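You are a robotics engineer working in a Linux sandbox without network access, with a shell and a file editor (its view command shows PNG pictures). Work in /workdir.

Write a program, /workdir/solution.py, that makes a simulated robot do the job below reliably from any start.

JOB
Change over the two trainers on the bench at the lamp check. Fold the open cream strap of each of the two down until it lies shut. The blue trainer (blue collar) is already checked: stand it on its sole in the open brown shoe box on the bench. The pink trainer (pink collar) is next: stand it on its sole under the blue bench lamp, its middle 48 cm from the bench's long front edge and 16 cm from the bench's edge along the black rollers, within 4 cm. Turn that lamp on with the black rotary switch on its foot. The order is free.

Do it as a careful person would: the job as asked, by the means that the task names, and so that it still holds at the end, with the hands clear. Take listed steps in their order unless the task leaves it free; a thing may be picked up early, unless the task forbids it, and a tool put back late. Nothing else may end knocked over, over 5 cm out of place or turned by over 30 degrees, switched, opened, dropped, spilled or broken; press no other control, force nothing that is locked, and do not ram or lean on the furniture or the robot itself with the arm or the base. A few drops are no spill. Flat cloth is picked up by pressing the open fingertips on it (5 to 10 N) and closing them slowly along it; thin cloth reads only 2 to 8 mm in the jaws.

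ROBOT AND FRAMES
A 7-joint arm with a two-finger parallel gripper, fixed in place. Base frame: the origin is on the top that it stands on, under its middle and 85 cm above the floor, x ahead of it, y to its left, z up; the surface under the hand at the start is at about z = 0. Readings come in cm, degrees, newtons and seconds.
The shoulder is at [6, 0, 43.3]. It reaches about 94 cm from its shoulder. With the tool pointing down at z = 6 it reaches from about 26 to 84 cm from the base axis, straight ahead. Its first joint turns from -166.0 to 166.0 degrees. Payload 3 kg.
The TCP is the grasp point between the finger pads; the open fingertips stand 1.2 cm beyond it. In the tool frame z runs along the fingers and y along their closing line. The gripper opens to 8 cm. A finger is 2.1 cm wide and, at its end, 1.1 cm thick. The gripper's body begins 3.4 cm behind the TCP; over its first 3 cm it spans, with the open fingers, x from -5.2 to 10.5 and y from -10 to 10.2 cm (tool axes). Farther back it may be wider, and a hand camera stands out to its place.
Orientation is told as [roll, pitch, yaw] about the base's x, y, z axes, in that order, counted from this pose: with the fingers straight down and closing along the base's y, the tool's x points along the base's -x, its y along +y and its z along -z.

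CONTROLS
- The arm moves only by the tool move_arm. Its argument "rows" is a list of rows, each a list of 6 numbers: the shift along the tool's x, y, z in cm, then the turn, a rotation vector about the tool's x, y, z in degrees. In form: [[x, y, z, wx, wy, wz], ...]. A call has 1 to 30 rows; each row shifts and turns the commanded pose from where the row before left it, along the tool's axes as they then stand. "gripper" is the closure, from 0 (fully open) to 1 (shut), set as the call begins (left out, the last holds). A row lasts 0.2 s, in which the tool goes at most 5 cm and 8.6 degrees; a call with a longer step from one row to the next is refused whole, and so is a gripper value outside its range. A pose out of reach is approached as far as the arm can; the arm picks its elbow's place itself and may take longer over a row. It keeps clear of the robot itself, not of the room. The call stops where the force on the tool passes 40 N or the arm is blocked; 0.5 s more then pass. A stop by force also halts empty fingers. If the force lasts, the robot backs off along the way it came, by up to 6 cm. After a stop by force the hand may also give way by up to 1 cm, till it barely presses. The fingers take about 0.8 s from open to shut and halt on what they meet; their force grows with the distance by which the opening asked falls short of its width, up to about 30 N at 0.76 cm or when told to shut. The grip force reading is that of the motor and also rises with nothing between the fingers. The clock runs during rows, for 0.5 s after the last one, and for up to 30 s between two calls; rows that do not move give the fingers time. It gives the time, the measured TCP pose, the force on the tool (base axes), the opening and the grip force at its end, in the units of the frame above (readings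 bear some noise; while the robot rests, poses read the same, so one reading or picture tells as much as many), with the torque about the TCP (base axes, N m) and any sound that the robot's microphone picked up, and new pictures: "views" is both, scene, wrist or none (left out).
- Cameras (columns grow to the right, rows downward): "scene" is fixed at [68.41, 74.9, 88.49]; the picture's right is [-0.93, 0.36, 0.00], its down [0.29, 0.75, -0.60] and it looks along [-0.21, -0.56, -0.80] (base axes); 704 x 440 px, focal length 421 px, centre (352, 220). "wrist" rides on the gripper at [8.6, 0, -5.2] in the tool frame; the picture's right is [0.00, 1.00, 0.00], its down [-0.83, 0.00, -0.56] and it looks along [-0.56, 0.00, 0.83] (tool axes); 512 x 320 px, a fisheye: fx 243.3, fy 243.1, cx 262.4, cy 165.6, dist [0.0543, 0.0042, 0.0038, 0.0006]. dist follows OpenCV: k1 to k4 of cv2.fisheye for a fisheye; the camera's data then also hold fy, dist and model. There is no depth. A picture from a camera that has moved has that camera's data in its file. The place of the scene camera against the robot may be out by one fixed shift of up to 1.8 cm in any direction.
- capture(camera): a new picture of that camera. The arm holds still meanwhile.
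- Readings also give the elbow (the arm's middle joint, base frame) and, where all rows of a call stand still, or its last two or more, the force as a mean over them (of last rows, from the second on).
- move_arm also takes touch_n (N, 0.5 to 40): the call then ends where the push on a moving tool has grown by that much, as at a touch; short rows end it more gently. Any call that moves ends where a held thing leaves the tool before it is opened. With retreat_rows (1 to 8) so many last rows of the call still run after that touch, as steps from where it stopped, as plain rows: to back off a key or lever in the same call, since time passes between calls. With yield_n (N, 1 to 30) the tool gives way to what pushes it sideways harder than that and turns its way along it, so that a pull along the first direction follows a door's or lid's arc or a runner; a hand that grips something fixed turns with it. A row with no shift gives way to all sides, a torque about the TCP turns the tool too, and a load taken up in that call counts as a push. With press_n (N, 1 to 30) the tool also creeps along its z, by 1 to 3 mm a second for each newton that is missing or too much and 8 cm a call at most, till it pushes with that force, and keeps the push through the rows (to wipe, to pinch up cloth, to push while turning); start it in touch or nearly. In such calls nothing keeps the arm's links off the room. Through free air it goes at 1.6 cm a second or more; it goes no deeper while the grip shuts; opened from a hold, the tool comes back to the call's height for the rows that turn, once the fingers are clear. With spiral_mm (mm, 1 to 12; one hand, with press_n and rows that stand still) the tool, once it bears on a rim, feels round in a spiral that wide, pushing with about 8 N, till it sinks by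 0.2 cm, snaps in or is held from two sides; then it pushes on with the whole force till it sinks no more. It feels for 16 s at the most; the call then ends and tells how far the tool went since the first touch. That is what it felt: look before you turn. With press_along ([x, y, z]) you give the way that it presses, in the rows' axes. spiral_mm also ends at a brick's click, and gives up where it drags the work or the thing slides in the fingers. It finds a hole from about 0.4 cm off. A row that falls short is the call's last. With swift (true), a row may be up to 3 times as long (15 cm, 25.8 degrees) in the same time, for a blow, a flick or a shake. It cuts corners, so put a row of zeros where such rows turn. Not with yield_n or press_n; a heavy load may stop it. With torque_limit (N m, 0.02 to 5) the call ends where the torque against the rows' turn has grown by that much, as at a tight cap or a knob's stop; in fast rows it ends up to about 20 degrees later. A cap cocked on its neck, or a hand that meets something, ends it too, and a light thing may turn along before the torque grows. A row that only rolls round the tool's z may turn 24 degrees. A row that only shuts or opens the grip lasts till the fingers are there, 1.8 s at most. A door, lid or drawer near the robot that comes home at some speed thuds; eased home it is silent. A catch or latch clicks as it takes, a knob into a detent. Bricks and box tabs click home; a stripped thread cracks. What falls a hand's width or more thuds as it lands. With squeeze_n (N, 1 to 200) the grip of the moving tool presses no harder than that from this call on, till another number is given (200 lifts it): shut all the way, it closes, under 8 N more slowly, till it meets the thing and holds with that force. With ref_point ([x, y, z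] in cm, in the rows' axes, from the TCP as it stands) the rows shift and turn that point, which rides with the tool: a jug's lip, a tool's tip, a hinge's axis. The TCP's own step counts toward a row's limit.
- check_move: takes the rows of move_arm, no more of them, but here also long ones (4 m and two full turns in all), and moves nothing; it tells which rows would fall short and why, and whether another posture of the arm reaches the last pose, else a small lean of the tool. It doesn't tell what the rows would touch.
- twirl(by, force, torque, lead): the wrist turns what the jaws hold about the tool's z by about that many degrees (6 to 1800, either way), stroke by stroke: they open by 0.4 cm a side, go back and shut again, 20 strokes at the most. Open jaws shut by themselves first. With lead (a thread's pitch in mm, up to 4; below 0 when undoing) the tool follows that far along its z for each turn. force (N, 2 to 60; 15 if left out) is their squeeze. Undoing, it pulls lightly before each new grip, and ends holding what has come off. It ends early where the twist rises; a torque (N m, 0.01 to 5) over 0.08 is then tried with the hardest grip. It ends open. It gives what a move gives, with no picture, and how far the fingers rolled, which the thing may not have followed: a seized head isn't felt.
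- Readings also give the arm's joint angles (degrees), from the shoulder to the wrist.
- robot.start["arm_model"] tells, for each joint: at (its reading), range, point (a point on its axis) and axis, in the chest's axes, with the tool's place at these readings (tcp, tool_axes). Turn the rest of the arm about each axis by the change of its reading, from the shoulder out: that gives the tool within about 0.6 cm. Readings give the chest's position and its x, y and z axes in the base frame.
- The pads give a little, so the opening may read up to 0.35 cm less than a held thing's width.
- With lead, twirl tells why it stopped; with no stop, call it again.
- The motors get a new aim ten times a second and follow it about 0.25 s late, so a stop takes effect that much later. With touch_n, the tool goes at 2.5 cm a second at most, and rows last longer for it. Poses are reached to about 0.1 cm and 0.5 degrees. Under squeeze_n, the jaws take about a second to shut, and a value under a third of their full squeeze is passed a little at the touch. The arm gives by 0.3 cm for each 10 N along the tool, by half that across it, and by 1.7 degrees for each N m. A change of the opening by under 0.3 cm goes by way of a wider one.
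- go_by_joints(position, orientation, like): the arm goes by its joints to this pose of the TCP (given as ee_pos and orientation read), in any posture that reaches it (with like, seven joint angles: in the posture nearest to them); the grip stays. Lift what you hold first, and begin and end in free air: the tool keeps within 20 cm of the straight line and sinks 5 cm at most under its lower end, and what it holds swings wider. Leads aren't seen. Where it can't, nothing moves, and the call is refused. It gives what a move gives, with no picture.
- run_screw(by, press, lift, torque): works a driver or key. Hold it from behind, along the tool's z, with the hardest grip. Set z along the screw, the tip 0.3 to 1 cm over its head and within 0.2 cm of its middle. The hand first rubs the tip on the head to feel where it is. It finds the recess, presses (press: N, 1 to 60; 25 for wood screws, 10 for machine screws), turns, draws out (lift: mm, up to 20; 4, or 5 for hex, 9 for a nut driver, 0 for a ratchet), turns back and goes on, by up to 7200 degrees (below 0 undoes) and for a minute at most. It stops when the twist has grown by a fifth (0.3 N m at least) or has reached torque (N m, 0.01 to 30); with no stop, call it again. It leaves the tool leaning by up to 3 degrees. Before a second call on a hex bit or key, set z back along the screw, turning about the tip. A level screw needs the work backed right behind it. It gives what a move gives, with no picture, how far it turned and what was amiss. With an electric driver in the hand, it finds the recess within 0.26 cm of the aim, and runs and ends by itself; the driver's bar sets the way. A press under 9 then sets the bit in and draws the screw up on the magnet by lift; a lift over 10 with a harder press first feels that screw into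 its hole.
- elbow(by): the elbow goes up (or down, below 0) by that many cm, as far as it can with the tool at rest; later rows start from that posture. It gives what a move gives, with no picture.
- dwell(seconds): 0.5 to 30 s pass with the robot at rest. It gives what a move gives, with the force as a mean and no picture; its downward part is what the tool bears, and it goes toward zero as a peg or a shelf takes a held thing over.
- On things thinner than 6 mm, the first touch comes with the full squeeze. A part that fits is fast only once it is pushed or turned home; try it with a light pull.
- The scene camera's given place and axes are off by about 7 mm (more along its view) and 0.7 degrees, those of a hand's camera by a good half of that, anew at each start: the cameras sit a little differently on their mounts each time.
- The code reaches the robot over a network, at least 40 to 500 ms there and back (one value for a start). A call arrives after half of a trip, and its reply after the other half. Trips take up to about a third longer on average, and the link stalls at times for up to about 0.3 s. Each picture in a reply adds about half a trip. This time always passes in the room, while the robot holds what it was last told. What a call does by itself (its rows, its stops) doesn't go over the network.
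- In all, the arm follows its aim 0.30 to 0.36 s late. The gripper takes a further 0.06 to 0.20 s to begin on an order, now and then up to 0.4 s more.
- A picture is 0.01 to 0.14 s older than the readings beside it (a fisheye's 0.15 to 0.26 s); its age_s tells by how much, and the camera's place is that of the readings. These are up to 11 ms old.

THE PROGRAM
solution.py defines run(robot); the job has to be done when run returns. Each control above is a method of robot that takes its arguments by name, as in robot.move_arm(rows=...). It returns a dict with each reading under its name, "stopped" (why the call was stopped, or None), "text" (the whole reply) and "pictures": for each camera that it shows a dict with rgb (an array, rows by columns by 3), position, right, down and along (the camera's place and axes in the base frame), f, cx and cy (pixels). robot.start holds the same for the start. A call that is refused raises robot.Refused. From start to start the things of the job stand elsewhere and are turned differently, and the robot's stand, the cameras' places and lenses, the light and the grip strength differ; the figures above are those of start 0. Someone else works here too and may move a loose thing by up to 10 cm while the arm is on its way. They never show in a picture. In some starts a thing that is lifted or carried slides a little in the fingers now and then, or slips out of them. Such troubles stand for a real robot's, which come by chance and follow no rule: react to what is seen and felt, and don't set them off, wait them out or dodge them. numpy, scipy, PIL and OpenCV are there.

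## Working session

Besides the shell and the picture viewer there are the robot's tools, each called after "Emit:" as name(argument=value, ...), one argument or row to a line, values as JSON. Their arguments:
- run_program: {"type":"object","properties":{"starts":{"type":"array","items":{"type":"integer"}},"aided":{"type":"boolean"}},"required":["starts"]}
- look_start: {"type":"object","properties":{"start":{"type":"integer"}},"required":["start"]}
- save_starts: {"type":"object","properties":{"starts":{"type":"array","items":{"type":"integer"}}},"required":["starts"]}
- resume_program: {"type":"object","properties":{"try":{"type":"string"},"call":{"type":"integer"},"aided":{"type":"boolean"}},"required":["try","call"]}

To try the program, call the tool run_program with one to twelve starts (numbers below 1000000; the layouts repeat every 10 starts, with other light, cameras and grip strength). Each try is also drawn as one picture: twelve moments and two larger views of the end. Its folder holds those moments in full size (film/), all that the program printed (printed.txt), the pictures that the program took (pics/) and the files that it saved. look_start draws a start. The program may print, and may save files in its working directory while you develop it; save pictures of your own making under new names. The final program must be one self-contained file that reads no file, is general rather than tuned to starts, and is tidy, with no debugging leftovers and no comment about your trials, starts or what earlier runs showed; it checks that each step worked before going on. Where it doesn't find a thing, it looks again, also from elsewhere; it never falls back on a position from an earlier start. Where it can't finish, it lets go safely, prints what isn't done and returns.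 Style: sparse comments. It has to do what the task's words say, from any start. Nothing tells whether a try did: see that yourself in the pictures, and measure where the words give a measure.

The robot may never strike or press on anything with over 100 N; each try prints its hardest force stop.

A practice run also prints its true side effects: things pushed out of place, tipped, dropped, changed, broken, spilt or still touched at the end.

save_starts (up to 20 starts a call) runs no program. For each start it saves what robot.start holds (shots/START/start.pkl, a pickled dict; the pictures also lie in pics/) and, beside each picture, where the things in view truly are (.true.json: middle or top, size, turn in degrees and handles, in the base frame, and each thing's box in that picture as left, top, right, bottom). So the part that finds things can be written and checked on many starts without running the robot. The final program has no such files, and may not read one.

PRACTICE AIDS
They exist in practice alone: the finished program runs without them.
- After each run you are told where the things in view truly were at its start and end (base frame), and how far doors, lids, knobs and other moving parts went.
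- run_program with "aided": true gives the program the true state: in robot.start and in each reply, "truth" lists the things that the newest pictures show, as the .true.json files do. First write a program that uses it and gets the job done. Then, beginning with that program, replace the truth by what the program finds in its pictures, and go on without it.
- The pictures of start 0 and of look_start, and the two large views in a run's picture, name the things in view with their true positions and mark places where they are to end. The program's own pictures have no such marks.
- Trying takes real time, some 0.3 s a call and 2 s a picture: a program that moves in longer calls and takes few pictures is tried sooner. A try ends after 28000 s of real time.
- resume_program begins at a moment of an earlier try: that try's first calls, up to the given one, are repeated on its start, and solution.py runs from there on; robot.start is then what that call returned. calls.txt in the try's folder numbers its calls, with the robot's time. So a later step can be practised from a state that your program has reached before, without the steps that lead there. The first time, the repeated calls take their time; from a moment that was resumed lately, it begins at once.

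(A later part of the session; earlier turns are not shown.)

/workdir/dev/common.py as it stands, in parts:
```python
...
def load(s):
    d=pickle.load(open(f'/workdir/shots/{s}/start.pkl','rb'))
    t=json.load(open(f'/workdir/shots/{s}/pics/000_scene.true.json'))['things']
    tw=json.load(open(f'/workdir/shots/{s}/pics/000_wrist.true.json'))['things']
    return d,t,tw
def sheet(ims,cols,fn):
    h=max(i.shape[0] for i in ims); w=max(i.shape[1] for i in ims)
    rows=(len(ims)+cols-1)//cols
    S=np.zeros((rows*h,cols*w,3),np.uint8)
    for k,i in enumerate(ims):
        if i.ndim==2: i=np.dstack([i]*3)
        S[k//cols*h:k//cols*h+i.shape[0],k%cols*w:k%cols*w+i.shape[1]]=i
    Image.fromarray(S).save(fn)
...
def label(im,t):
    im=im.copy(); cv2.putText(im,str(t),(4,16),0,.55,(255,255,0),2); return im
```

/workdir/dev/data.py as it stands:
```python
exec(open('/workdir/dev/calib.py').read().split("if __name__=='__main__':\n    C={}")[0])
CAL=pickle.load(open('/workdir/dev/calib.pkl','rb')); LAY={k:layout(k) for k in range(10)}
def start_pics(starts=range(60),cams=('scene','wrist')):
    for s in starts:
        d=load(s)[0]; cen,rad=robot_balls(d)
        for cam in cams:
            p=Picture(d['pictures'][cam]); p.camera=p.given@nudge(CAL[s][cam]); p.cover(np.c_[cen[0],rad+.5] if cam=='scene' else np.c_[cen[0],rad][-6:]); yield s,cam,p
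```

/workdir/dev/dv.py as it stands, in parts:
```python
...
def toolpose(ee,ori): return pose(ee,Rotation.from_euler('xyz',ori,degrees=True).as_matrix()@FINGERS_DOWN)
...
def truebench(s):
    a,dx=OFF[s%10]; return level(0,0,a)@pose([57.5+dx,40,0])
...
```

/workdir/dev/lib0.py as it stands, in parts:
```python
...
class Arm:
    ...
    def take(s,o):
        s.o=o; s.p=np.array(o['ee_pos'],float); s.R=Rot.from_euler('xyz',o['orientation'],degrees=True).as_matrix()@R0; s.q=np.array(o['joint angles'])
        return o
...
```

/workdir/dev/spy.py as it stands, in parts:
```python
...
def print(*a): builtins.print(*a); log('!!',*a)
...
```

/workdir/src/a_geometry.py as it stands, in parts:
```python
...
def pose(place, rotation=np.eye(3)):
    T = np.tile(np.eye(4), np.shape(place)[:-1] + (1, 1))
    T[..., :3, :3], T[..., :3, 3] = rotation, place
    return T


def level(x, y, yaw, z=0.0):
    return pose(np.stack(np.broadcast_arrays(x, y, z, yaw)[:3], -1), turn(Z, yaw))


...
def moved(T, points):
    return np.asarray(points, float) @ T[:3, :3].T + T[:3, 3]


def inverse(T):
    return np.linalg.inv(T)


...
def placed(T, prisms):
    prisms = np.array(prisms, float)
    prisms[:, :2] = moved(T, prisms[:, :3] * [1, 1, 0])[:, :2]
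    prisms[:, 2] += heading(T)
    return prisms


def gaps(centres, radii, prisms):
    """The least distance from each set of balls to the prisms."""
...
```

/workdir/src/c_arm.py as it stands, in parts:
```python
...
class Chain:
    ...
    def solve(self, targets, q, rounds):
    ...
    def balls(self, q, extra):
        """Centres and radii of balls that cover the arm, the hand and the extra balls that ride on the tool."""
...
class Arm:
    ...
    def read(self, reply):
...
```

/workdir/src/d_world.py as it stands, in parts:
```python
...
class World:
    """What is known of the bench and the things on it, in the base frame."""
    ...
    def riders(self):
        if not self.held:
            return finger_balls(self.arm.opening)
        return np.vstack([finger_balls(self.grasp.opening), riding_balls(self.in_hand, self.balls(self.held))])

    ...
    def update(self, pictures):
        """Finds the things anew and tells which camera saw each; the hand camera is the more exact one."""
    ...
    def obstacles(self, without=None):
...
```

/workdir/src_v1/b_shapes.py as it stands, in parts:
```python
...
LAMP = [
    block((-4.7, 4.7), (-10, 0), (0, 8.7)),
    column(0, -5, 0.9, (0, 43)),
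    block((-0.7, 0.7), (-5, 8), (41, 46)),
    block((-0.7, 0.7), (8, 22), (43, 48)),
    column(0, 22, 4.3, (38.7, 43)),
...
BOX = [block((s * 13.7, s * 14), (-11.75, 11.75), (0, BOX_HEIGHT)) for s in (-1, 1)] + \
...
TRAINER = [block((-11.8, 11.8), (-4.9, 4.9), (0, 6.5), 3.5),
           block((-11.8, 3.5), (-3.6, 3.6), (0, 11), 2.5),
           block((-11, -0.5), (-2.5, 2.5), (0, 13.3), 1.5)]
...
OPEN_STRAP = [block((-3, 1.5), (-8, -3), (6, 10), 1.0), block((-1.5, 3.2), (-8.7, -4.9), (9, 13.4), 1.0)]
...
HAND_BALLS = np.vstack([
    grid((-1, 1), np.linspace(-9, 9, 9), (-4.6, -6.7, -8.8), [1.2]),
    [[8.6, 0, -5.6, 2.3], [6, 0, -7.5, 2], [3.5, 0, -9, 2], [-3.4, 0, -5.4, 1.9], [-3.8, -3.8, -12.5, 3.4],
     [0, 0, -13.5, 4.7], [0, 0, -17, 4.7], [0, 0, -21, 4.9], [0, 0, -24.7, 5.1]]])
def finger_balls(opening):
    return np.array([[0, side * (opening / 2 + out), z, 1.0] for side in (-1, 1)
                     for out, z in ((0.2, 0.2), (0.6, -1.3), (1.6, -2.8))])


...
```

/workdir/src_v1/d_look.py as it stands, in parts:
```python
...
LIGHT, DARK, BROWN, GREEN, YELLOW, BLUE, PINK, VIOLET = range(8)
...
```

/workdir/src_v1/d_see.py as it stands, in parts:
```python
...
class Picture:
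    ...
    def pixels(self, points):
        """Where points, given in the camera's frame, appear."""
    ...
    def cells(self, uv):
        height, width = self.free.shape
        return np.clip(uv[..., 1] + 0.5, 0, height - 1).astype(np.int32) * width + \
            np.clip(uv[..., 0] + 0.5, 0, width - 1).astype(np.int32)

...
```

View /workdir/viz/hit20.png

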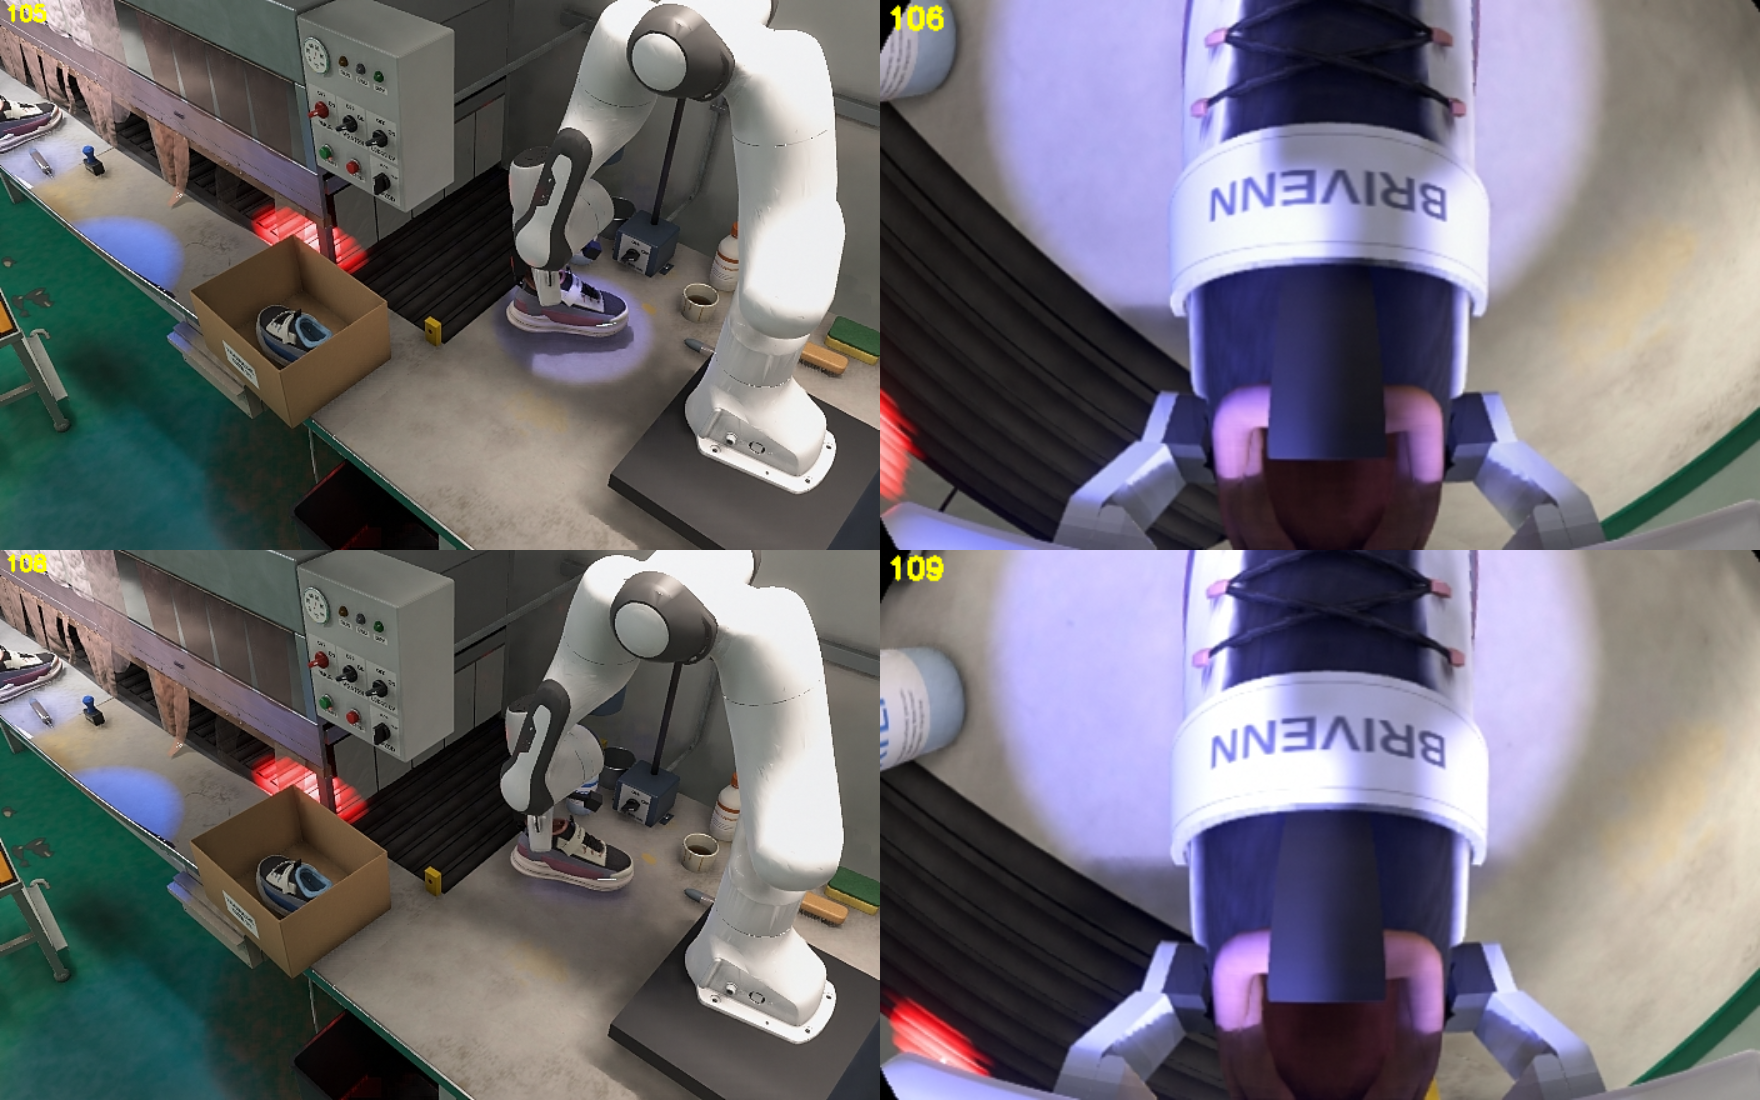

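View /workdir/viz/hit.png

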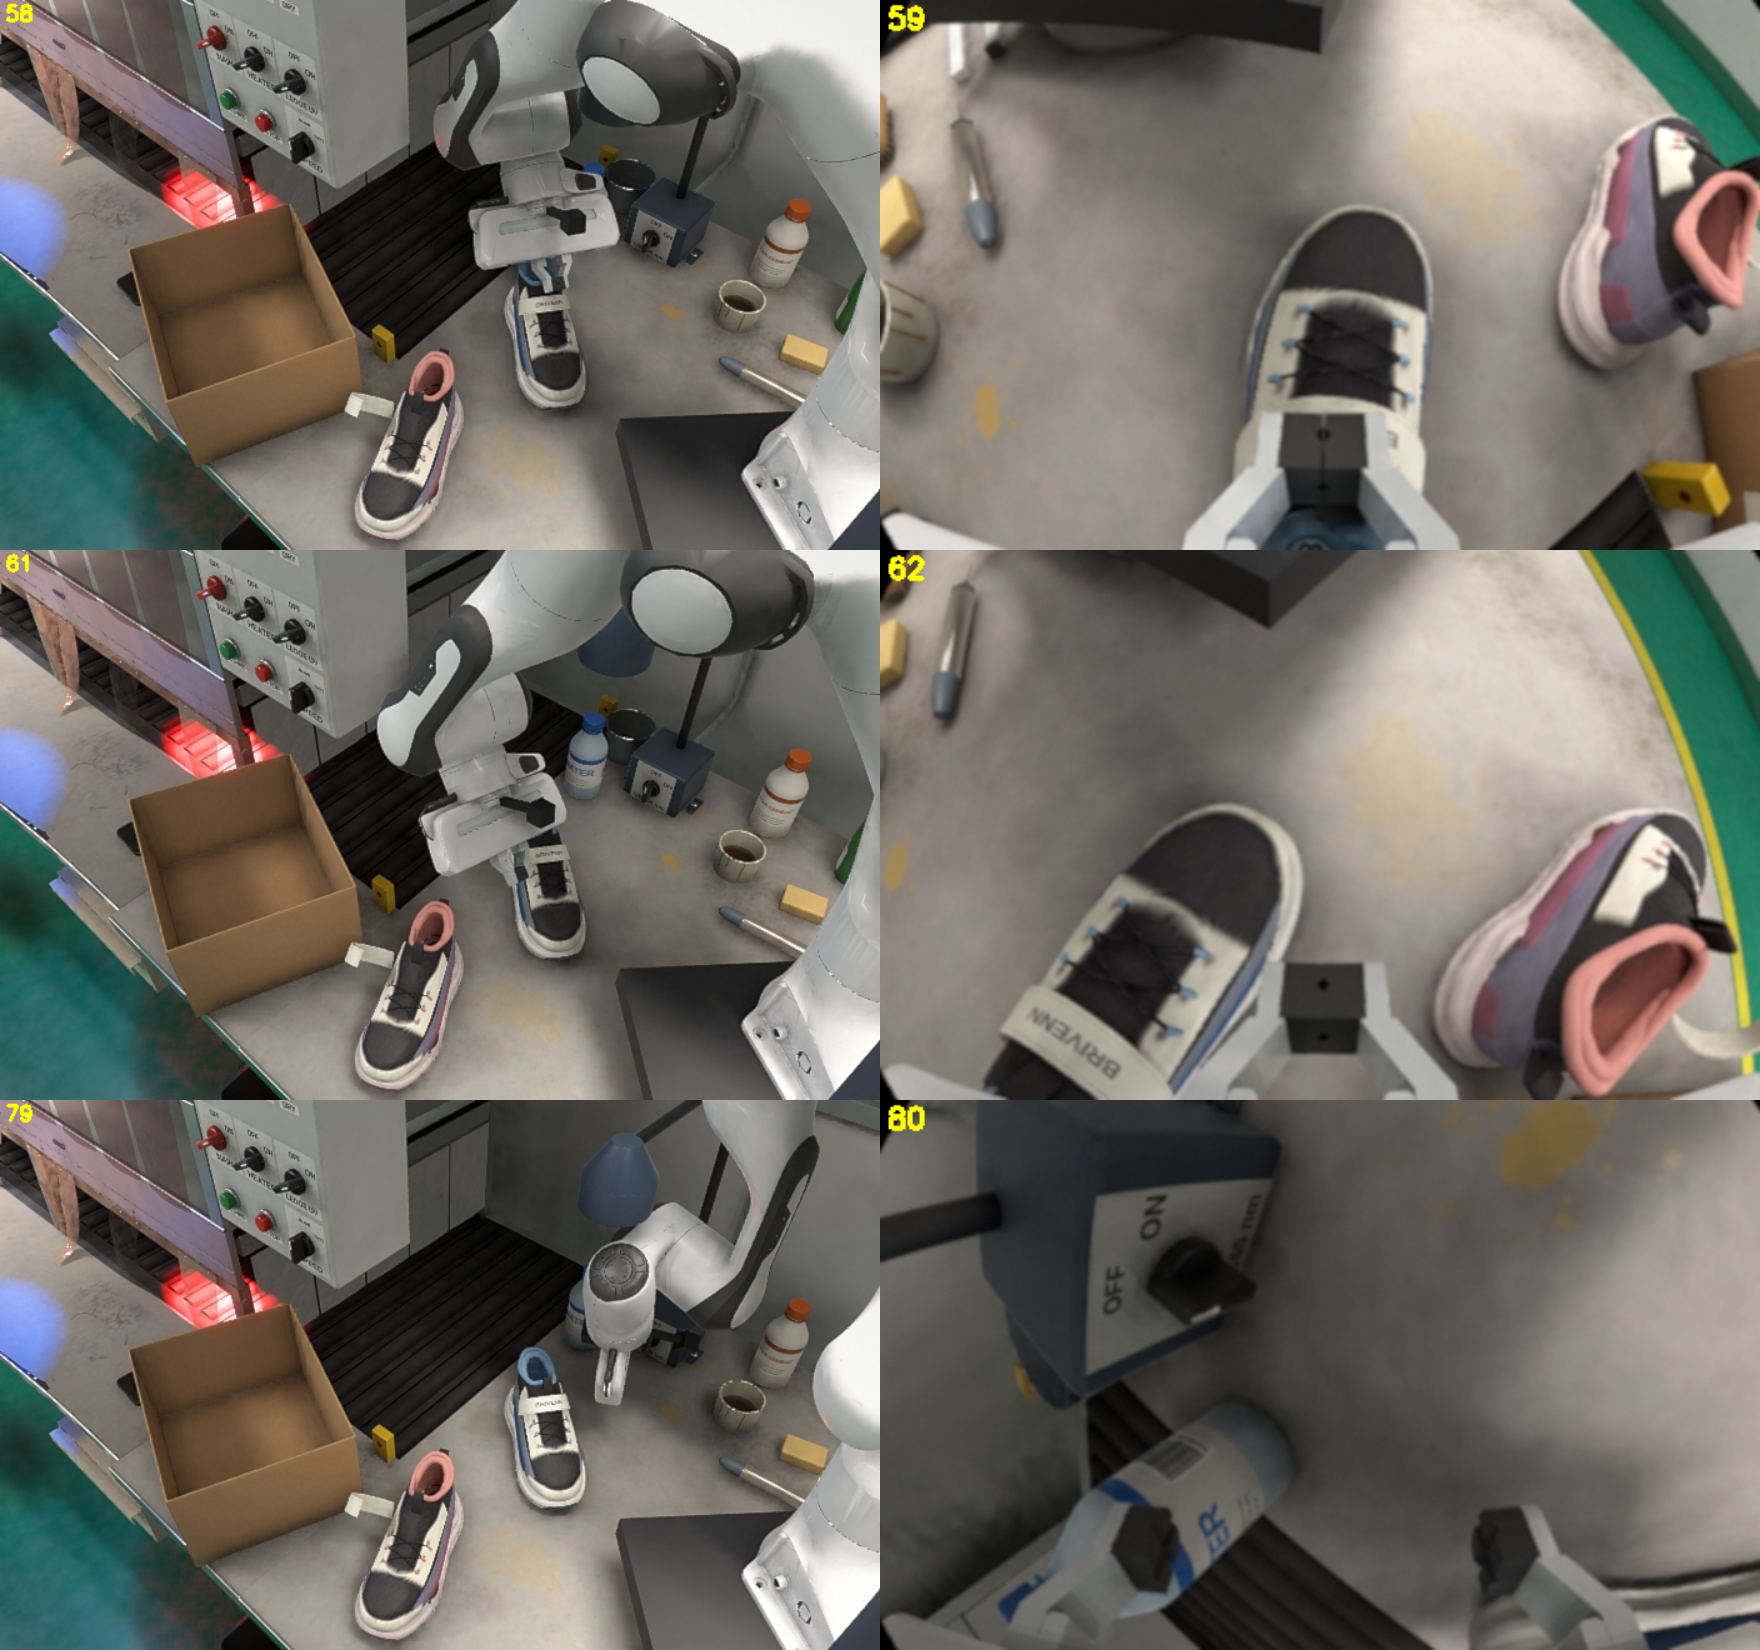

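```bash
cd /workdir; python - <<'E'
import pickle,numpy as np
np.set_printoptions(precision=1,suppress=True,linewidth=200)
for run,rng in(('019_start21',list(range(10,50))+list(range(70,100))),('019_start20',range(10,30))):
  for e in pickle.load(open(f'runs/{run}/rec.pkl','rb')):
    if e['n'] in rng and e['cam']=='scene': print(e['n'],np.array(e['q']),e['ee'])
  print()
E
dev/lg 019_start22 150 | sed 's/| box.*//' | grep -v 'go_b n0 .*  $' | sed -n '1,75p'
```

```text
12 [110.6  16.1 -52.6 141.9   0.9  41.5 -99.5] [32.05, 34.23, 21.39]
19 [ 114.4   17.8  -55.8  141.6    3.4   42.1 -101. ] [31.95, 34.27, 21.38]
23 [ 93.4  13.9  -4.  139.3 -48.6  32.5 -55.2] [9.53, 48.07, 20.59]
28 [ 89.7  13.6  -0.5 139.5 -50.5  32.7 -55. ] [9.62, 48.01, 20.67]
31 [ 78.5  14.1  10.5 139.  -53.6  34.6 -53.1] [9.73, 48.01, 20.63]
36 [ 76.2  14.2  12.9 138.9 -54.4  35.  -52.4] [9.62, 48.06, 20.62]
39 [ 76.2  14.3  12.9 138.9 -54.2  35.1 -52.6] [9.63, 48.07, 20.61]
45 [ 74.2  14.4  14.8 138.9 -55.2  35.2 -51.9] [9.73, 47.99, 20.54]
47 [ 74.2  14.4  14.8 138.9 -55.2  35.2 -51.9] [9.73, 47.99, 20.54]
75 [   9.    29.    11.7  141.  -110.4   29.3   55.3] [45.68, 14.95, 8.96]
79 [   8.8   28.7   11.9  141.6 -110.7   29.8   56.1] [45.39, 14.73, 9.06]
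83 [   5.1   29.3   15.4  141.6 -110.9   31.4   55.3] [45.44, 14.8, 8.97]
87 [   3.9   29.5   16.5  141.5 -111.1   31.7   54.9] [45.52, 14.81, 8.95]
91 [ -13.9   32.8   30.9  142.6 -125.1   34.5   66.6] [45.68, 15.27, 9.13]

14 [ 77.6  26.  -66.2 142.3  14.7  38.8 -10.5] [49.77, 2.59, 21.36]
21 [ 78.2  26.7 -66.7 142.7  16.2  38.5 -11.7] [49.56, 2.45, 21.2]
25 [ 72.3  14.8 -30.8 137.3  -1.8  35.5 -55.9] [43.58, 30.22, 21.88]

SURVEY
  look | blue wrist [-17.2 -47.9  -0. ] -22 t0 s0.65 E0.5/-1/t0 | pink wrist [-12.3 -17.1  -0. ] 109 t0 s0.66 E0.3/-1/t0 
  look | blue wrist [-17.3 -48.   -0. ] -22 t0 s0.74 E0.4/-1/t0 | pink wrist [-12.3 -17.1  -0. ] 110 t0 s0.75 E0.2/-0/t0 
FOLD blue
REACH_FOR blue aside
  look | blue wrist [-17.3 -48.   -0. ] -22 t0 s0.66 E0.3/-1/t0 | pink scene [-12.3 -17.1  -0. ] 110 t0 s0.63 E0.2/-0/t0 
  grasp (array([-1.9,  0. , 13.1]), array([-0. , -0.5, -0.9]), 1.9) cpu12
PICK blue
   13 34.6 move n1 [-19.1 -47.2  16. ] F[0.4, -0.4, 0.0] w5.53  
   14 36.9 move n7 [-19.1 -47.3  13.1] F[-0.3, -0.1, 0.2] w5.53  
   15 38.6 move n1 [-19.  -47.2  13.3] F[0.0, 0.0, 9.8] w1.0  
   16 41.0 move n1 [-19.  -47.2  13.3] F[0.8, -0.7, -0.5] w5.47  
   17 42.3 move n2 [-19.1 -47.3  15.8] F[-0.2, -0.5, 0.7] w5.47  
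!! the fingers did not close well on the blue trainer
  look | blue wrist [-17.5 -47.8  -0. ] -22 t0 s0.65 E0.3/-1/t0 | pink scene [-12.3 -17.1  -0. ] 110 t0 s0.63 E0.2/-0/t0 
FOLD blue
REACH_FOR blue aside
  look | blue wrist [-17.5 -47.8  -0. ] -22 t0 s0.73 E0.3/-1/t0 | pink scene [-12.3 -17.1  -0. ] 110 t0 s0.63 E0.2/-0/t0 
  grasp (array([-1.9,  0. , 13.1]), array([-0. , -0.5, -0.9]), 1.9) cpu9
PICK blue
   23 58.8 move n1 [-18.3 -44.8  18.4] F[0.2, 0.3, -0.9] w5.47  
   24 62.5 move n14 [-19.2 -47.1  13. ] F[0.5, -0.3, -0.7] w5.47  
   25 64.2 move n1 [-19.2 -47.1  13.3] F[-0.7, -0.7, 9.8] w0.95  
   26 66.7 move n1 [-19.1 -47.1  13.4] F[-0.5, 0.3, 0.9] w5.52  
   27 68.3 move n4 [-18.4 -44.9  18. ] F[1.0, 0.6, -0.1] w5.52  
!! the fingers did not close well on the blue trainer
  look | blue wrist [-17.6 -47.7  -0. ] -22 t0 s0.74 E0.2/-1/t0 | pink scene [-12.3 -17.1  -0. ] 110 t0 s0.63 E0.2/-0/t0 
FOLD blue
REACH_FOR blue aside
  look | blue wrist [-17.6 -47.7  -0. ] -22 t0 s0.66 E0.3/-1/t0 | pink scene [-12.3 -17.1  -0. ] 110 t0 s0.64 E0.2/-0/t0 
  grasp (array([-1.9,  0. , 13.1]), array([-0. , -0.7, -0.7]), 1.9) cpu10
PICK blue
   34 87.3 move n1 [-19.4 -47.   18.1] F[-0.1, -0.7, 0.1] w5.52  
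   35 90.2 move n10 [-19.4 -47.   13.1] F[0.7, -0.1, -0.4] w5.52  
   36 91.9 move n1 [-19.4 -46.8  13.4] F[-4.9, -1.1, 11.2] w0.96  
   37 94.0 move n1 [-19.3 -46.8  13.4] F[-0.9, 1.1, 0.8] w5.47  
   38 95.5 move n3 [-19.5 -47.2  17.8] F[-0.2, -0.4, 0.2] w5.47  
!! the fingers did not close well on the blue trainer
  look | blue wrist [-18.  -47.4  -0. ] -23 t0 s0.67 E0.3/-1/t0 | pink scene [-12.3 -17.1  -0. ] 110 t0 s0.63 E0.2/-0/t0 
FOLD pink
  look | blue wrist [-18.  -47.3  -0. ] -23 t0 s0.60 E0.5/-1/t0 | pink wrist [-12.2 -17.2  -0. ] 110 t0 s0.65 E0.1/0/t0 
   45 105.6 move n4 [ -1.9 -13.5  16.9] F[0.2, 0.1, 0.2] w0.0  
   46 108.9 move n12 [ -1.8 -13.3  10.9] F[0.7, -0.3, 0.1] w0.0  
   47 115.8 move n30 [-13.6 -15.6  12.1] F[-0.4, 0.1, -0.3] w0.0  
   48 117.5 move n4 [-14.5 -16.8  11.4] F[-0.3, -0.4, 0.9] w0.0 click 
   49 119.4 move n5 [-11.4 -16.3  22.1] F[-0.3, -0.3, 0.8] w0.0  
  look | blue wrist [-18.  -47.3  -0. ] -23 t0 s0.60 E0.5/-1/t0 | pink wrist [-12.2 -17.2  -0. ] 110 t0 s0.60 E0.1/0/t0 
SWITCH_ON
   52 122.9 move n1 [-11.4 -16.3  22.1] F[0.1, -0.3, 0.6] w8.0  
!! the arm found no clear way
  look | blue wrist [-18.  -47.3  -0. ] -23 t0 s0.59 E0.5/-1/t0 | pink wrist [-12.2 -17.2  -0. ] 110 t0 s0.65 E0.1/0/t0 
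REACH_FOR pink lamp
  grasp None cpu8
REACH_FOR pink aside
  look | blue wrist [-18.  -47.4  -0. ] -23 t0 s0.39 E0.4/-1/t0 | pink wrist [-12.2 -17.2  -0. ] 109 t0 s0.65 E0.1/-0/t0 
  grasp (array([-6.8,  0. ,  8.7]), array([ 0.,  0., -1.]), 5.6) cpu12
PICK pink
   58 150.0 move n1 [ -9.9 -23.6  15.7] F[0.3, -0.4, 0.0] w8.0  
   59 153.9 move n15 [-10.  -23.7   8.7] F[-0.7, -0.1, 0.1] w8.0  
   60 156.1 move n1 [-10.  -23.7   8.7] F[0.7, 0.2, 0.0] w5.64  
   61 157.8 move n4 [-10.  -23.6  10.1] F[0.4, 0.5, -1.8] w5.62  
  look | blue - [-18.  -47.4  -0. ] -23 t0 E0.4/-1/t0 | pink HELD [-12.1 -17.9   0.9] 110 t6 E0.2/-0/t7 
SET_DOWN aside
  look | blue wrist [-18.  -46.7  -0. ] -27 t0 s0.52 E1.0/-5/t0 | pink HELD [-13.7 -14.2   3.6] 150 t3 E0.3/0/t6 
   67 164.3 move n1 [ -8.  -17.6  12.5] F[-0.9, -0.7, -1.8] w5.62  
   68 167.1 move n11 [ -7.9 -17.7   8.8] F[0.0, -0.7, -1.8] w5.62  s 10: touch 
   69 168.6 move n1 [ -7.8 -17.7   8.9] F[0.9, -0.4, 0.7] w7.99  
   70 170.1 move n3 [ -7.9 -17.6  12.6] F[0.0, 0.5, 0.6] w7.99  
FIND pink
  look | blue wrist [-18.  -47.2  -0. ] -23 t0 s0.72 E0.5/-1/t0 | pink wrist [-13.6 -14.   -0. ] 149 t0 s0.73 E0.2/-1/t0 
REACH_FOR pink lamp
  grasp None cpu9
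REACH_FOR pink aside
  look | blue wrist [-18. -47.  -0.] -25 t0 s0.54 E0.8/-3/t0 | pink wrist [-13.5 -14.1  -0. ] 150 t0 s0.65 E0.1/-0/t0 
  grasp (array([-6.8,  0. ,  8.7]), array([ 0.,  0., -1.]), 5.6) cpu11
```

```bash
cd /workdir; dev/lg 019_start21 300 | sed -n '/^FOLD pink/,/did not shut/p' | grep look | sed 's/.*| box/box/' | head -3; cat > /tmp/t.py <<'E'
exec(open('/workdir/dev/data.py').read())
rec=pickle.load(open('/workdir/runs/019_start21/rec.pkl','rb'))
e=[e for e in rec if e['n']==24][0]; B=truebench(21); st=e['state']
L={n:T for _,T,n in LAY[1]}
T=toolpose(e['ee'],e['ori']); T[:3,3]=moved(st['bench'],[-2.9,-13.2,11.5])
print('tool in trainer',inverse(L[PINK])@T); print('box est',inverse(B)@st['poses']['box'],'true',inverse(B)@L[BROWN])
ex=np.vstack([HAND_BALLS,finger_balls(0)]); c=moved(T,ex[:,:3])
for nm,pr in(('box',placed(L[BROWN],BOX)),('strap',placed(L[PINK],OPEN_STRAP)),('tr',placed(L[PINK],TRAINER))):
    g=np.array([gaps(c[None,k:k+1],ex[k:k+1,3],pr)[0] for k in range(len(ex))]); print(nm,[(ex[k].round(1).tolist(),g[k].round(1)) for k in g.argsort()[:3]])
rim=np.vstack([np.linspace([a,b,15],[c_,d,15],200) for a,b,c_,d in((-14,-11.75,14,-11.75),(-14,11.75,14,11.75),(-14,-11.75,-14,11.75),(14,-11.75,14,11.75))])
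p=moved(inverse(T)@L[BROWN],rim); p=p[(abs(p[:,1])<13)&(abs(p[:,0])<13)]; print(p[::8])
ims=[label(e['pic']['rgb'],e['n']) for e in rec if e['n'] in(24,29,37,46)]
sheet(ims,2,'/workdir/viz/a.png')
E
python /tmp/t.py; ls runs/019_start21/film
```

```text
box wrist [ 15.7 -15.3  -0. ] 156 t0 s0.32 E0.2/-0/t0
box wrist [ 15.7 -15.3  -0. ] 156 t0 s0.32 E0.2/-0/t0
box wrist [ 15.7 -15.3  -0. ] 156 t0 s0.32 E0.3/-0/t0
tool in trainer [[ -0.79  -0.48  -0.37   0.08]
 [ -0.44   0.88  -0.21 -11.05]
 [  0.42  -0.    -0.91  11.5 ]
 [  0.     0.     0.     1.  ]]
box est [[ -0.92  -0.39   0.    15.44]
 [  0.39  -0.92   0.   -14.84]
 [  0.     0.     1.    -0.  ]
 [  0.     0.     0.     1.  ]] true [[  0.92   0.39   0.    15.4 ]
 [ -0.39   0.92   0.   -14.76]
 [  0.     0.     1.     0.  ]
 [  0.     0.     0.     1.  ]]
box [([1.0, -9.0, -4.6, 1.2], np.float64(1.6)), ([1.0, -6.8, -4.6, 1.2], np.float64(2.1)), ([0.0, -0.2, 0.2, 1.0], np.float64(2.6))]
strap [([0.0, 1.6, -2.8, 1.0], np.float64(-0.3)), ([-3.4, 0.0, -5.4, 1.9], np.float64(0.4)), ([0.0, 0.6, -1.3, 1.0], np.float64(0.6))]
tr [([-1.0, 9.0, -4.6, 1.2], np.float64(0.7)), ([-1.0, 6.8, -4.6, 1.2], np.float64(1.3)), ([1.0, 9.0, -4.6, 1.2], np.float64(1.6))]
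[[  6.11   5.01  -1.03]
 [  7.1    4.73  -0.57]
 [  8.09   4.46  -0.1 ]
 [  9.08   4.18   0.36]
 [ 10.07   3.9    0.82]
 [ 11.06   3.63   1.28]
 [ 12.05   3.35   1.74]
 [  6.11   5.01  -1.03]
 [  5.9    4.09  -1.12]
 [  5.69   3.18  -1.22]
 [  5.48   2.26  -1.31]
 [  5.27   1.35  -1.41]
 [  5.06   0.43  -1.5 ]
 [  4.85  -0.49  -1.6 ]
 [  4.63  -1.4   -1.7 ]
 [  4.42  -2.32  -1.79]
 [  4.21  -3.23  -1.89]
 [  4.    -4.15  -1.98]
 [  3.79  -5.06  -2.08]
 [  3.58  -5.98  -2.17]
 [  3.37  -6.9   -2.27]
 [  3.15  -7.81  -2.36]
 [  2.94  -8.73  -2.46]
 [  2.73  -9.64  -2.55]
 [  2.52 -10.56  -2.65]
 [  2.31 -11.47  -2.75]
 [  2.1  -12.39  -2.84]]
00_0s.png
01_54s.png
02_83s.png
03_138s.png
04_224s.png
05_276s.png
06_341s.png
07_387s.png
08_445s.png
09_502s.png
10_521s.png
11_541s.png
```

View /workdir/viz/a.png

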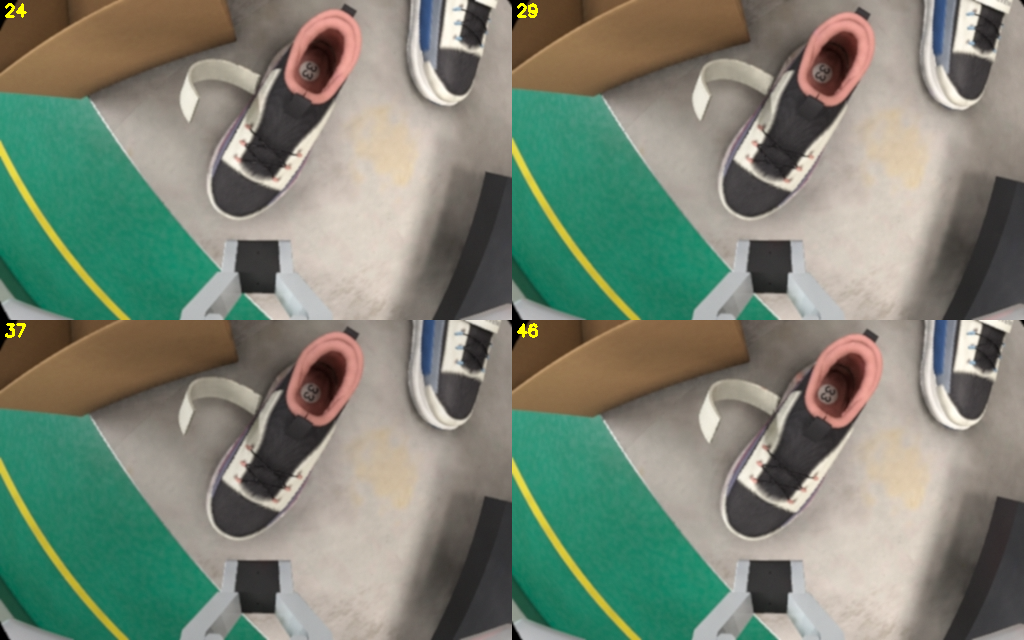

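```bash
cd /workdir; cat > dev/t_over.py <<'E'
exec(open('/workdir/dev/data.py').read())
def state(run,s,n):
    rec=pickle.load(open(glob.glob(f'/workdir/runs/{run}*/rec.pkl')[0],'rb'))
    e=[e for e in rec if e['n']==n][0]
    class R: pass
    r=R(); r.start=load(s%60)[0]; a=Arm(r)
    a.read({'joint angles':e['q'],'grip_width':e['w'],'ee_pos':e['ee'],'orientation':e['ori'],'stopped':None})
    w=World(a); w.__dict__.update(e['state']); w.grasp=type('G',(),{'opening':e['w']})
    return w,e,Picture(e['pic'],w.errors[e['cam']])
def overlay(w,p,k=3,balls=True,prisms=None):
    im=cv2.resize(np.clip(p.data['rgb']*1.2,0,255).astype(np.uint8),None,fx=k,fy=k,interpolation=cv2.INTER_CUBIC)
    px=lambda P:((p.pixels(moved(inverse(p.camera),P))+.5)*k).astype(np.int32)
    c,r=w.arm.chain.balls(w.arm.q[None],w.riders())
    if balls:
      for cc,rr in zip(c[0],r):
        d=moved(inverse(p.camera),cc)
        if rr>1.3: cv2.circle(im,px(cc).tolist(),int(k*p.data['f']*rr/d[2]),(0,255,0),1,cv2.LINE_AA)
    for cx,cy,yaw,hx,hy,ro,lo,hi in placed(w.poses['lamp'],LAMP) if prisms is None else prisms:
        t=np.radians(np.arange(0,360,15)+7); xy=np.c_[np.sign(np.cos(t))*hx+ro*np.cos(t),np.sign(np.sin(t))*hy+ro*np.sin(t)]
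        for z in(lo,hi): cv2.polylines(im,[px(moved(level(cx,cy,yaw),np.c_[xy,np.full(len(t),z)]))],True,(255,0,0),1,cv2.LINE_AA)
    return im
if __name__=='__main__':
    ims=[]
    for run,s,n in(('019_start21',21,79),('019_start21',21,91),('019_start21',21,23),('019_start20',20,25)):
        w,e,p=state(run,s,n); im=overlay(w,p); c=p.pixels(moved(inverse(p.camera)@w.bench,[-18,-58,32]))*3
        x,y=int(np.clip(c[0]-400,0,2112-800)),int(np.clip(c[1]-300,0,1320-700)); ims.append(im[y:y+700,x:x+800])
    sheet(ims,2,'/workdir/viz/a.png')
    w,e,p=state('019_start21',21,75); ch=w.arm.chain
    for q0,tcp in((w.arm.q,[-16.2,-66.1,5.9]),(np.array([5.1,29.3,15.4,141.6,-110.9,31.4,55.3]),[-15,-65.8,4.7]),(np.array([-13.9,32.8,30.9,142.6,-125.1,34.5,66.6]),[-16.3,-65.7,4.1])):
        T=w.arm.pose.copy(); T[:3,3]=moved(w.bench,tcp); q=ch.solve(T[None],q0[None],8)[0]; pr=w.obstacles(); c,rad=ch.balls(q,w.riders()); print(q)
        for k in range(12):
            g=np.array([gaps(c[:,k:k+1],rad[k:k+1],[p_])[0] for p_ in pr]); print('  ball',k,moved(inverse(w.bench),c[0,k]),rad[k],'gap %.1f'%g.min(),'prism',g.argmin())
E
python dev/t_over.py
```

```text
[[   5.7    34.91    8.61  136.62 -119.75   28.16   58.96]]
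  ball 0 [-49.13 -47.49  51.05] 6.8 gap 23.7 prism 15
  ball 1 [-45.66 -50.38  57.53] 6.8 gap 21.8 prism 16
  ball 2 [-42.18 -53.27  64.01] 6.8 gap 21.9 prism 16
  ball 3 [-36.16 -63.12  64.09] 6.6 gap 16.3 prism 0
  ball 4 [-30.78 -54.74  64.95] 6.6 gap 14.9 prism 16
  ball 5 [-25.73 -63.47  60.45] 6.3 gap 9.4 prism 14
  ball 6 [-24.51 -63.55  53.56] 6.0 gap 4.0 prism 14
  ball 7 [-27.4  -63.39  46.95] 5.5 gap 5.7 prism 14
  ball 8 [-29.8  -63.26  40.43] 4.3 gap 9.3 prism 13
  ball 9 [-29.56 -63.28  33.37] 4.6 gap 10.4 prism 9
  ball 10 [-27.36 -63.41  26.65] 5.6 gap 5.2 prism 9
  ball 11 [-19.99 -63.84  27.96] 5.6 gap 7.4 prism 12
[[   2.82   37.98   12.37  134.46 -118.87   30.7    57.33]]
  ball 0 [-49.01 -47.97  50.74] 6.8 gap 23.5 prism 15
  ball 1 [-45.43 -51.26  56.97] 6.8 gap 21.4 prism 16
  ball 2 [-41.86 -54.56  63.2 ] 6.8 gap 21.3 prism 16
  ball 3 [-35.82 -64.37  62.56] 6.6 gap 15.0 prism 0
  ball 4 [-30.44 -56.04  63.88] 6.6 gap 14.1 prism 16
  ball 5 [-25.33 -64.58  59.09] 6.3 gap 8.1 prism 14
  ball 6 [-23.99 -64.36  52.22] 6.0 gap 2.9 prism 14
  ball 7 [-26.76 -63.84  45.58] 5.5 gap 5.1 prism 14
  ball 8 [-29.04 -63.36  39.04] 4.3 gap 8.7 prism 13
  ball 9 [-28.69 -63.05  31.98] 4.6 gap 9.5 prism 9
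  ball 10 [-26.37 -62.91  25.3 ] 5.6 gap 5.3 prism 9
  ball 11 [-19.03 -63.52  26.71] 5.6 gap 7.4 prism 12
[[ -11.16   40.89   24.03  136.8  -122.32   38.13   54.33]]
  ball 0 [-49.89 -49.2   50.44] 6.8 gap 24.2 prism 15
  ball 1 [-47.04 -53.52  56.41] 6.8 gap 22.9 prism 16
  ball 2 [-44.2  -57.84  62.38] 6.8 gap 21.4 prism 0
  ball 3 [-38.95 -68.01  60.89] 6.6 gap 11.4 prism 0
  ball 4 [-33.02 -60.42  63.56] 6.6 gap 16.3 prism 14
  ball 5 [-28.38 -68.57  57.71] 6.3 gap 9.9 prism 14
  ball 6 [-26.77 -67.46  50.99] 6.0 gap 5.5 prism 14
  ball 7 [-29.26 -66.01  44.38] 5.5 gap 7.6 prism 13
  ball 8 [-31.27 -64.62  37.88] 4.3 gap 11.1 prism 13
  ball 9 [-30.63 -63.39  30.94] 4.6 gap 8.5 prism 9
  ball 10 [-28.05 -62.42  24.43] 5.6 gap 5.3 prism 9
  ball 11 [-20.78 -63.37  26.02] 5.6 gap 7.7 prism 9
```

View /workdir/viz/a.png

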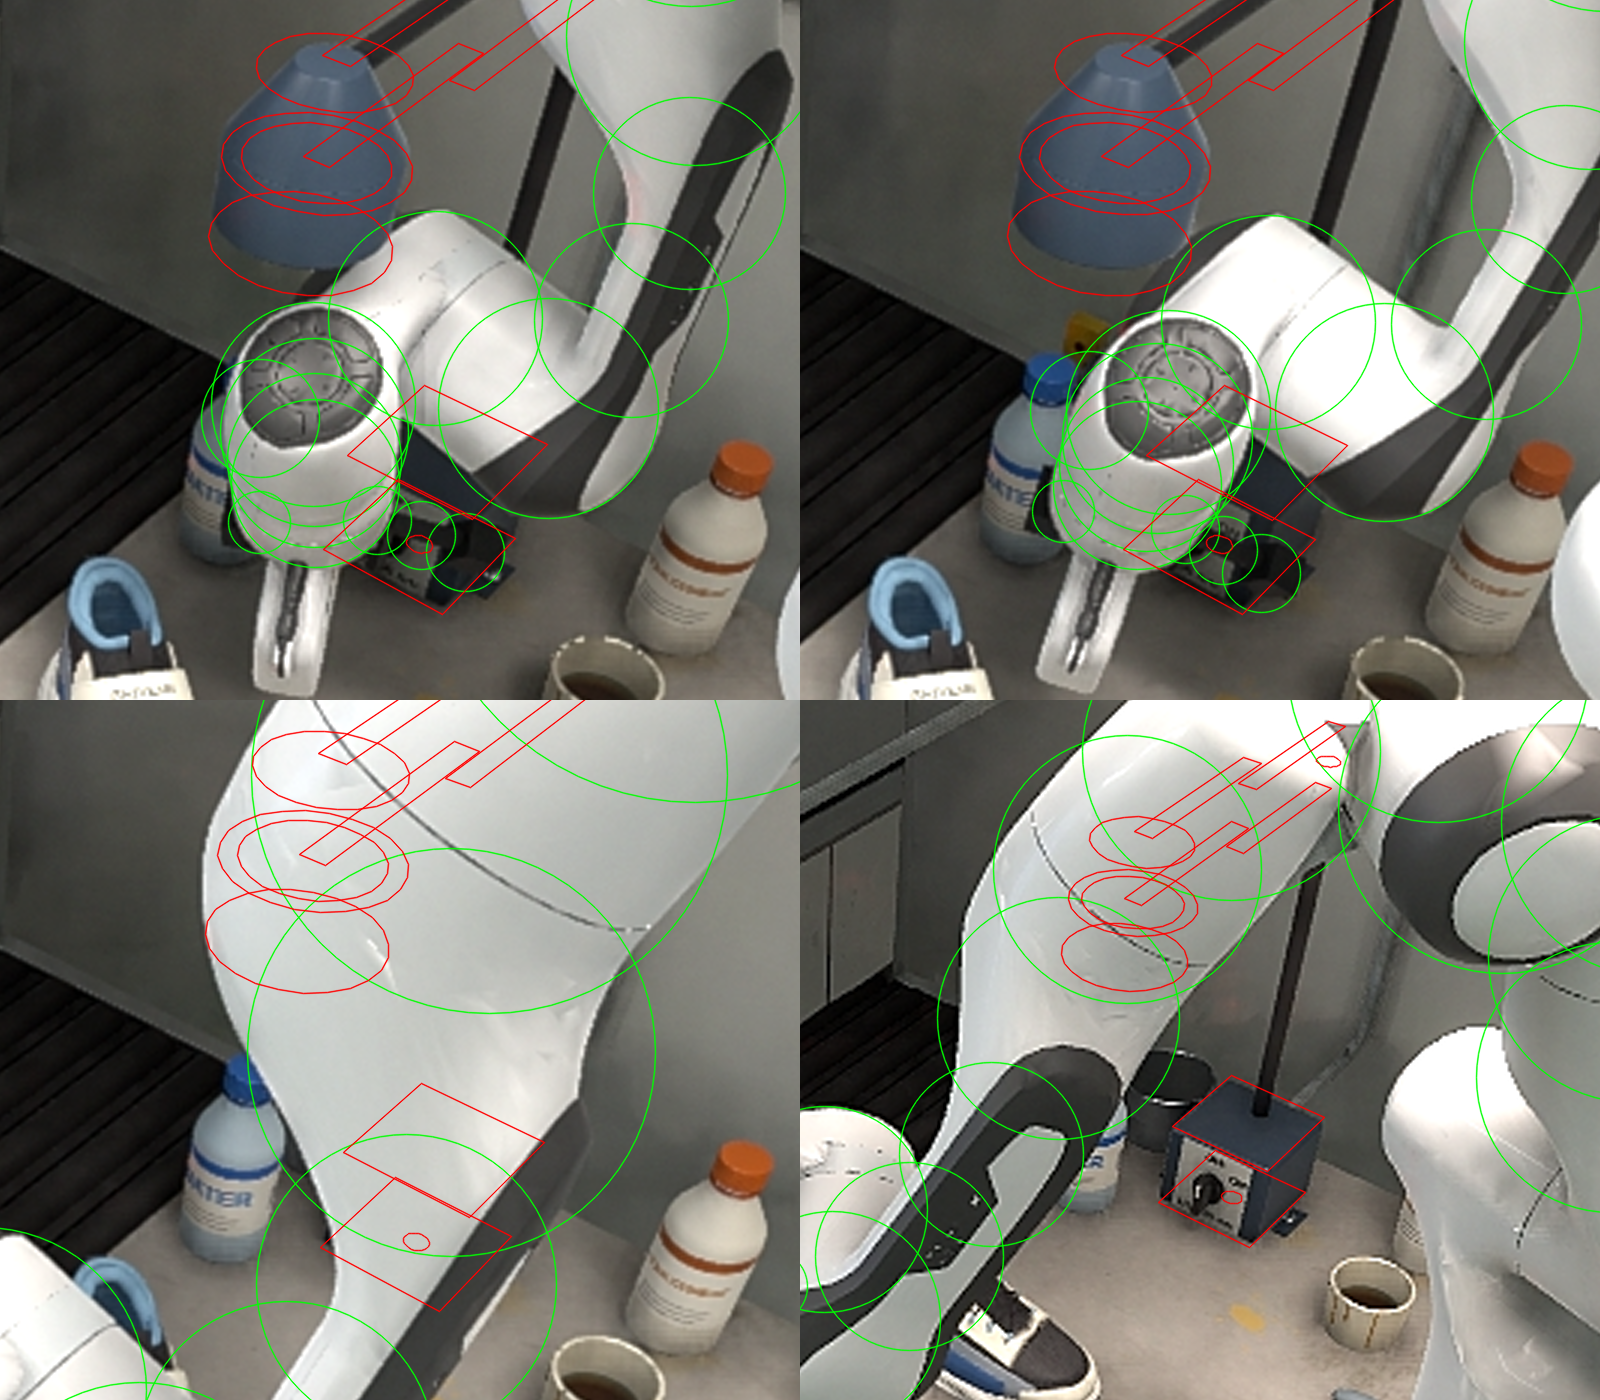

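```bash
cd /workdir; cat > /tmp/t.py <<'E'
exec(open('/workdir/dev/t_over.py').read().split("if __name__")[0])
C=[]
for s,cam,p in start_pics(cams=('scene',)):
    B=truebench(s); P=moved(B,[[-15.5,-77,52],[-15.5,-50,48],[-15.5,-63,52]]); uv=p.pixels(moved(inverse(p.camera),P))
    ok=(uv[:,1]>5).all() and p.free.take(p.cells(uv)).sum()
    C.append((s,ok,moved(inverse(B),p.camera[:3,3]).round(),uv[0].round()))
for c in C:
    if c[1]: print(c)
E
python /tmp/t.py
```

```text
(20, np.uint64(1), array([-69.,  46., 107.]), array([553.,  22.]))
(37, np.uint64(3), array([-43., -79.,  99.]), array([651., 359.]))
```

```bash
cd /workdir; cat > /tmp/t.py <<'E'
exec(open('/workdir/dev/t_over.py').read().split("if __name__")[0])
C=[]
for s,cam,p in start_pics(cams=('scene',)):
    B=truebench(s); P=moved(B,[[-15.5,-77,48],[-15.5,-50,46],[-15.5,-63,48]]); uv=p.pixels(moved(inverse(p.camera),P))
    C.append((s,uv[:,1].min().round(),moved(inverse(B),p.camera[:3,3]).round(),p,B,uv))
C.sort(key=lambda c:-c[1]); ims=[]
for s,v,pos,p,B,uv in C[:12]:
    print(s,v,pos); c=uv.mean(0); x,y=int(c[0]-80),int(c[1]-55)
    im=cv2.copyMakeBorder(p.data['rgb'],200,200,200,200,0)[y+200:y+320,x+200:x+360]
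    ims.append(label(cv2.resize(np.clip(im*1.3,0,255).astype(np.uint8),None,fx=3,fy=3,interpolation=cv2.INTER_CUBIC),f'{s} {x},{y}'))
sheet(ims,4,'/workdir/viz/a.png')
E
python /tmp/t.py
```

```text
37 147.0 [-43. -79.  99.]
20 40.0 [-69.  46. 107.]
34 16.0 [-59.  48. 102.]
13 13.0 [-67.  28. 123.]
14 12.0 [-45.  55. 106.]
9 9.0 [-18.  68. 104.]
1 8.0 [ 21.  77. 145.]
12 -2.0 [29. 20. 91.]
25 -7.0 [-20.  67. 110.]
29 -7.0 [-57.  62.  96.]
16 -10.0 [-23.  61. 110.]
52 -10.0 [-5. 43. 76.]
```

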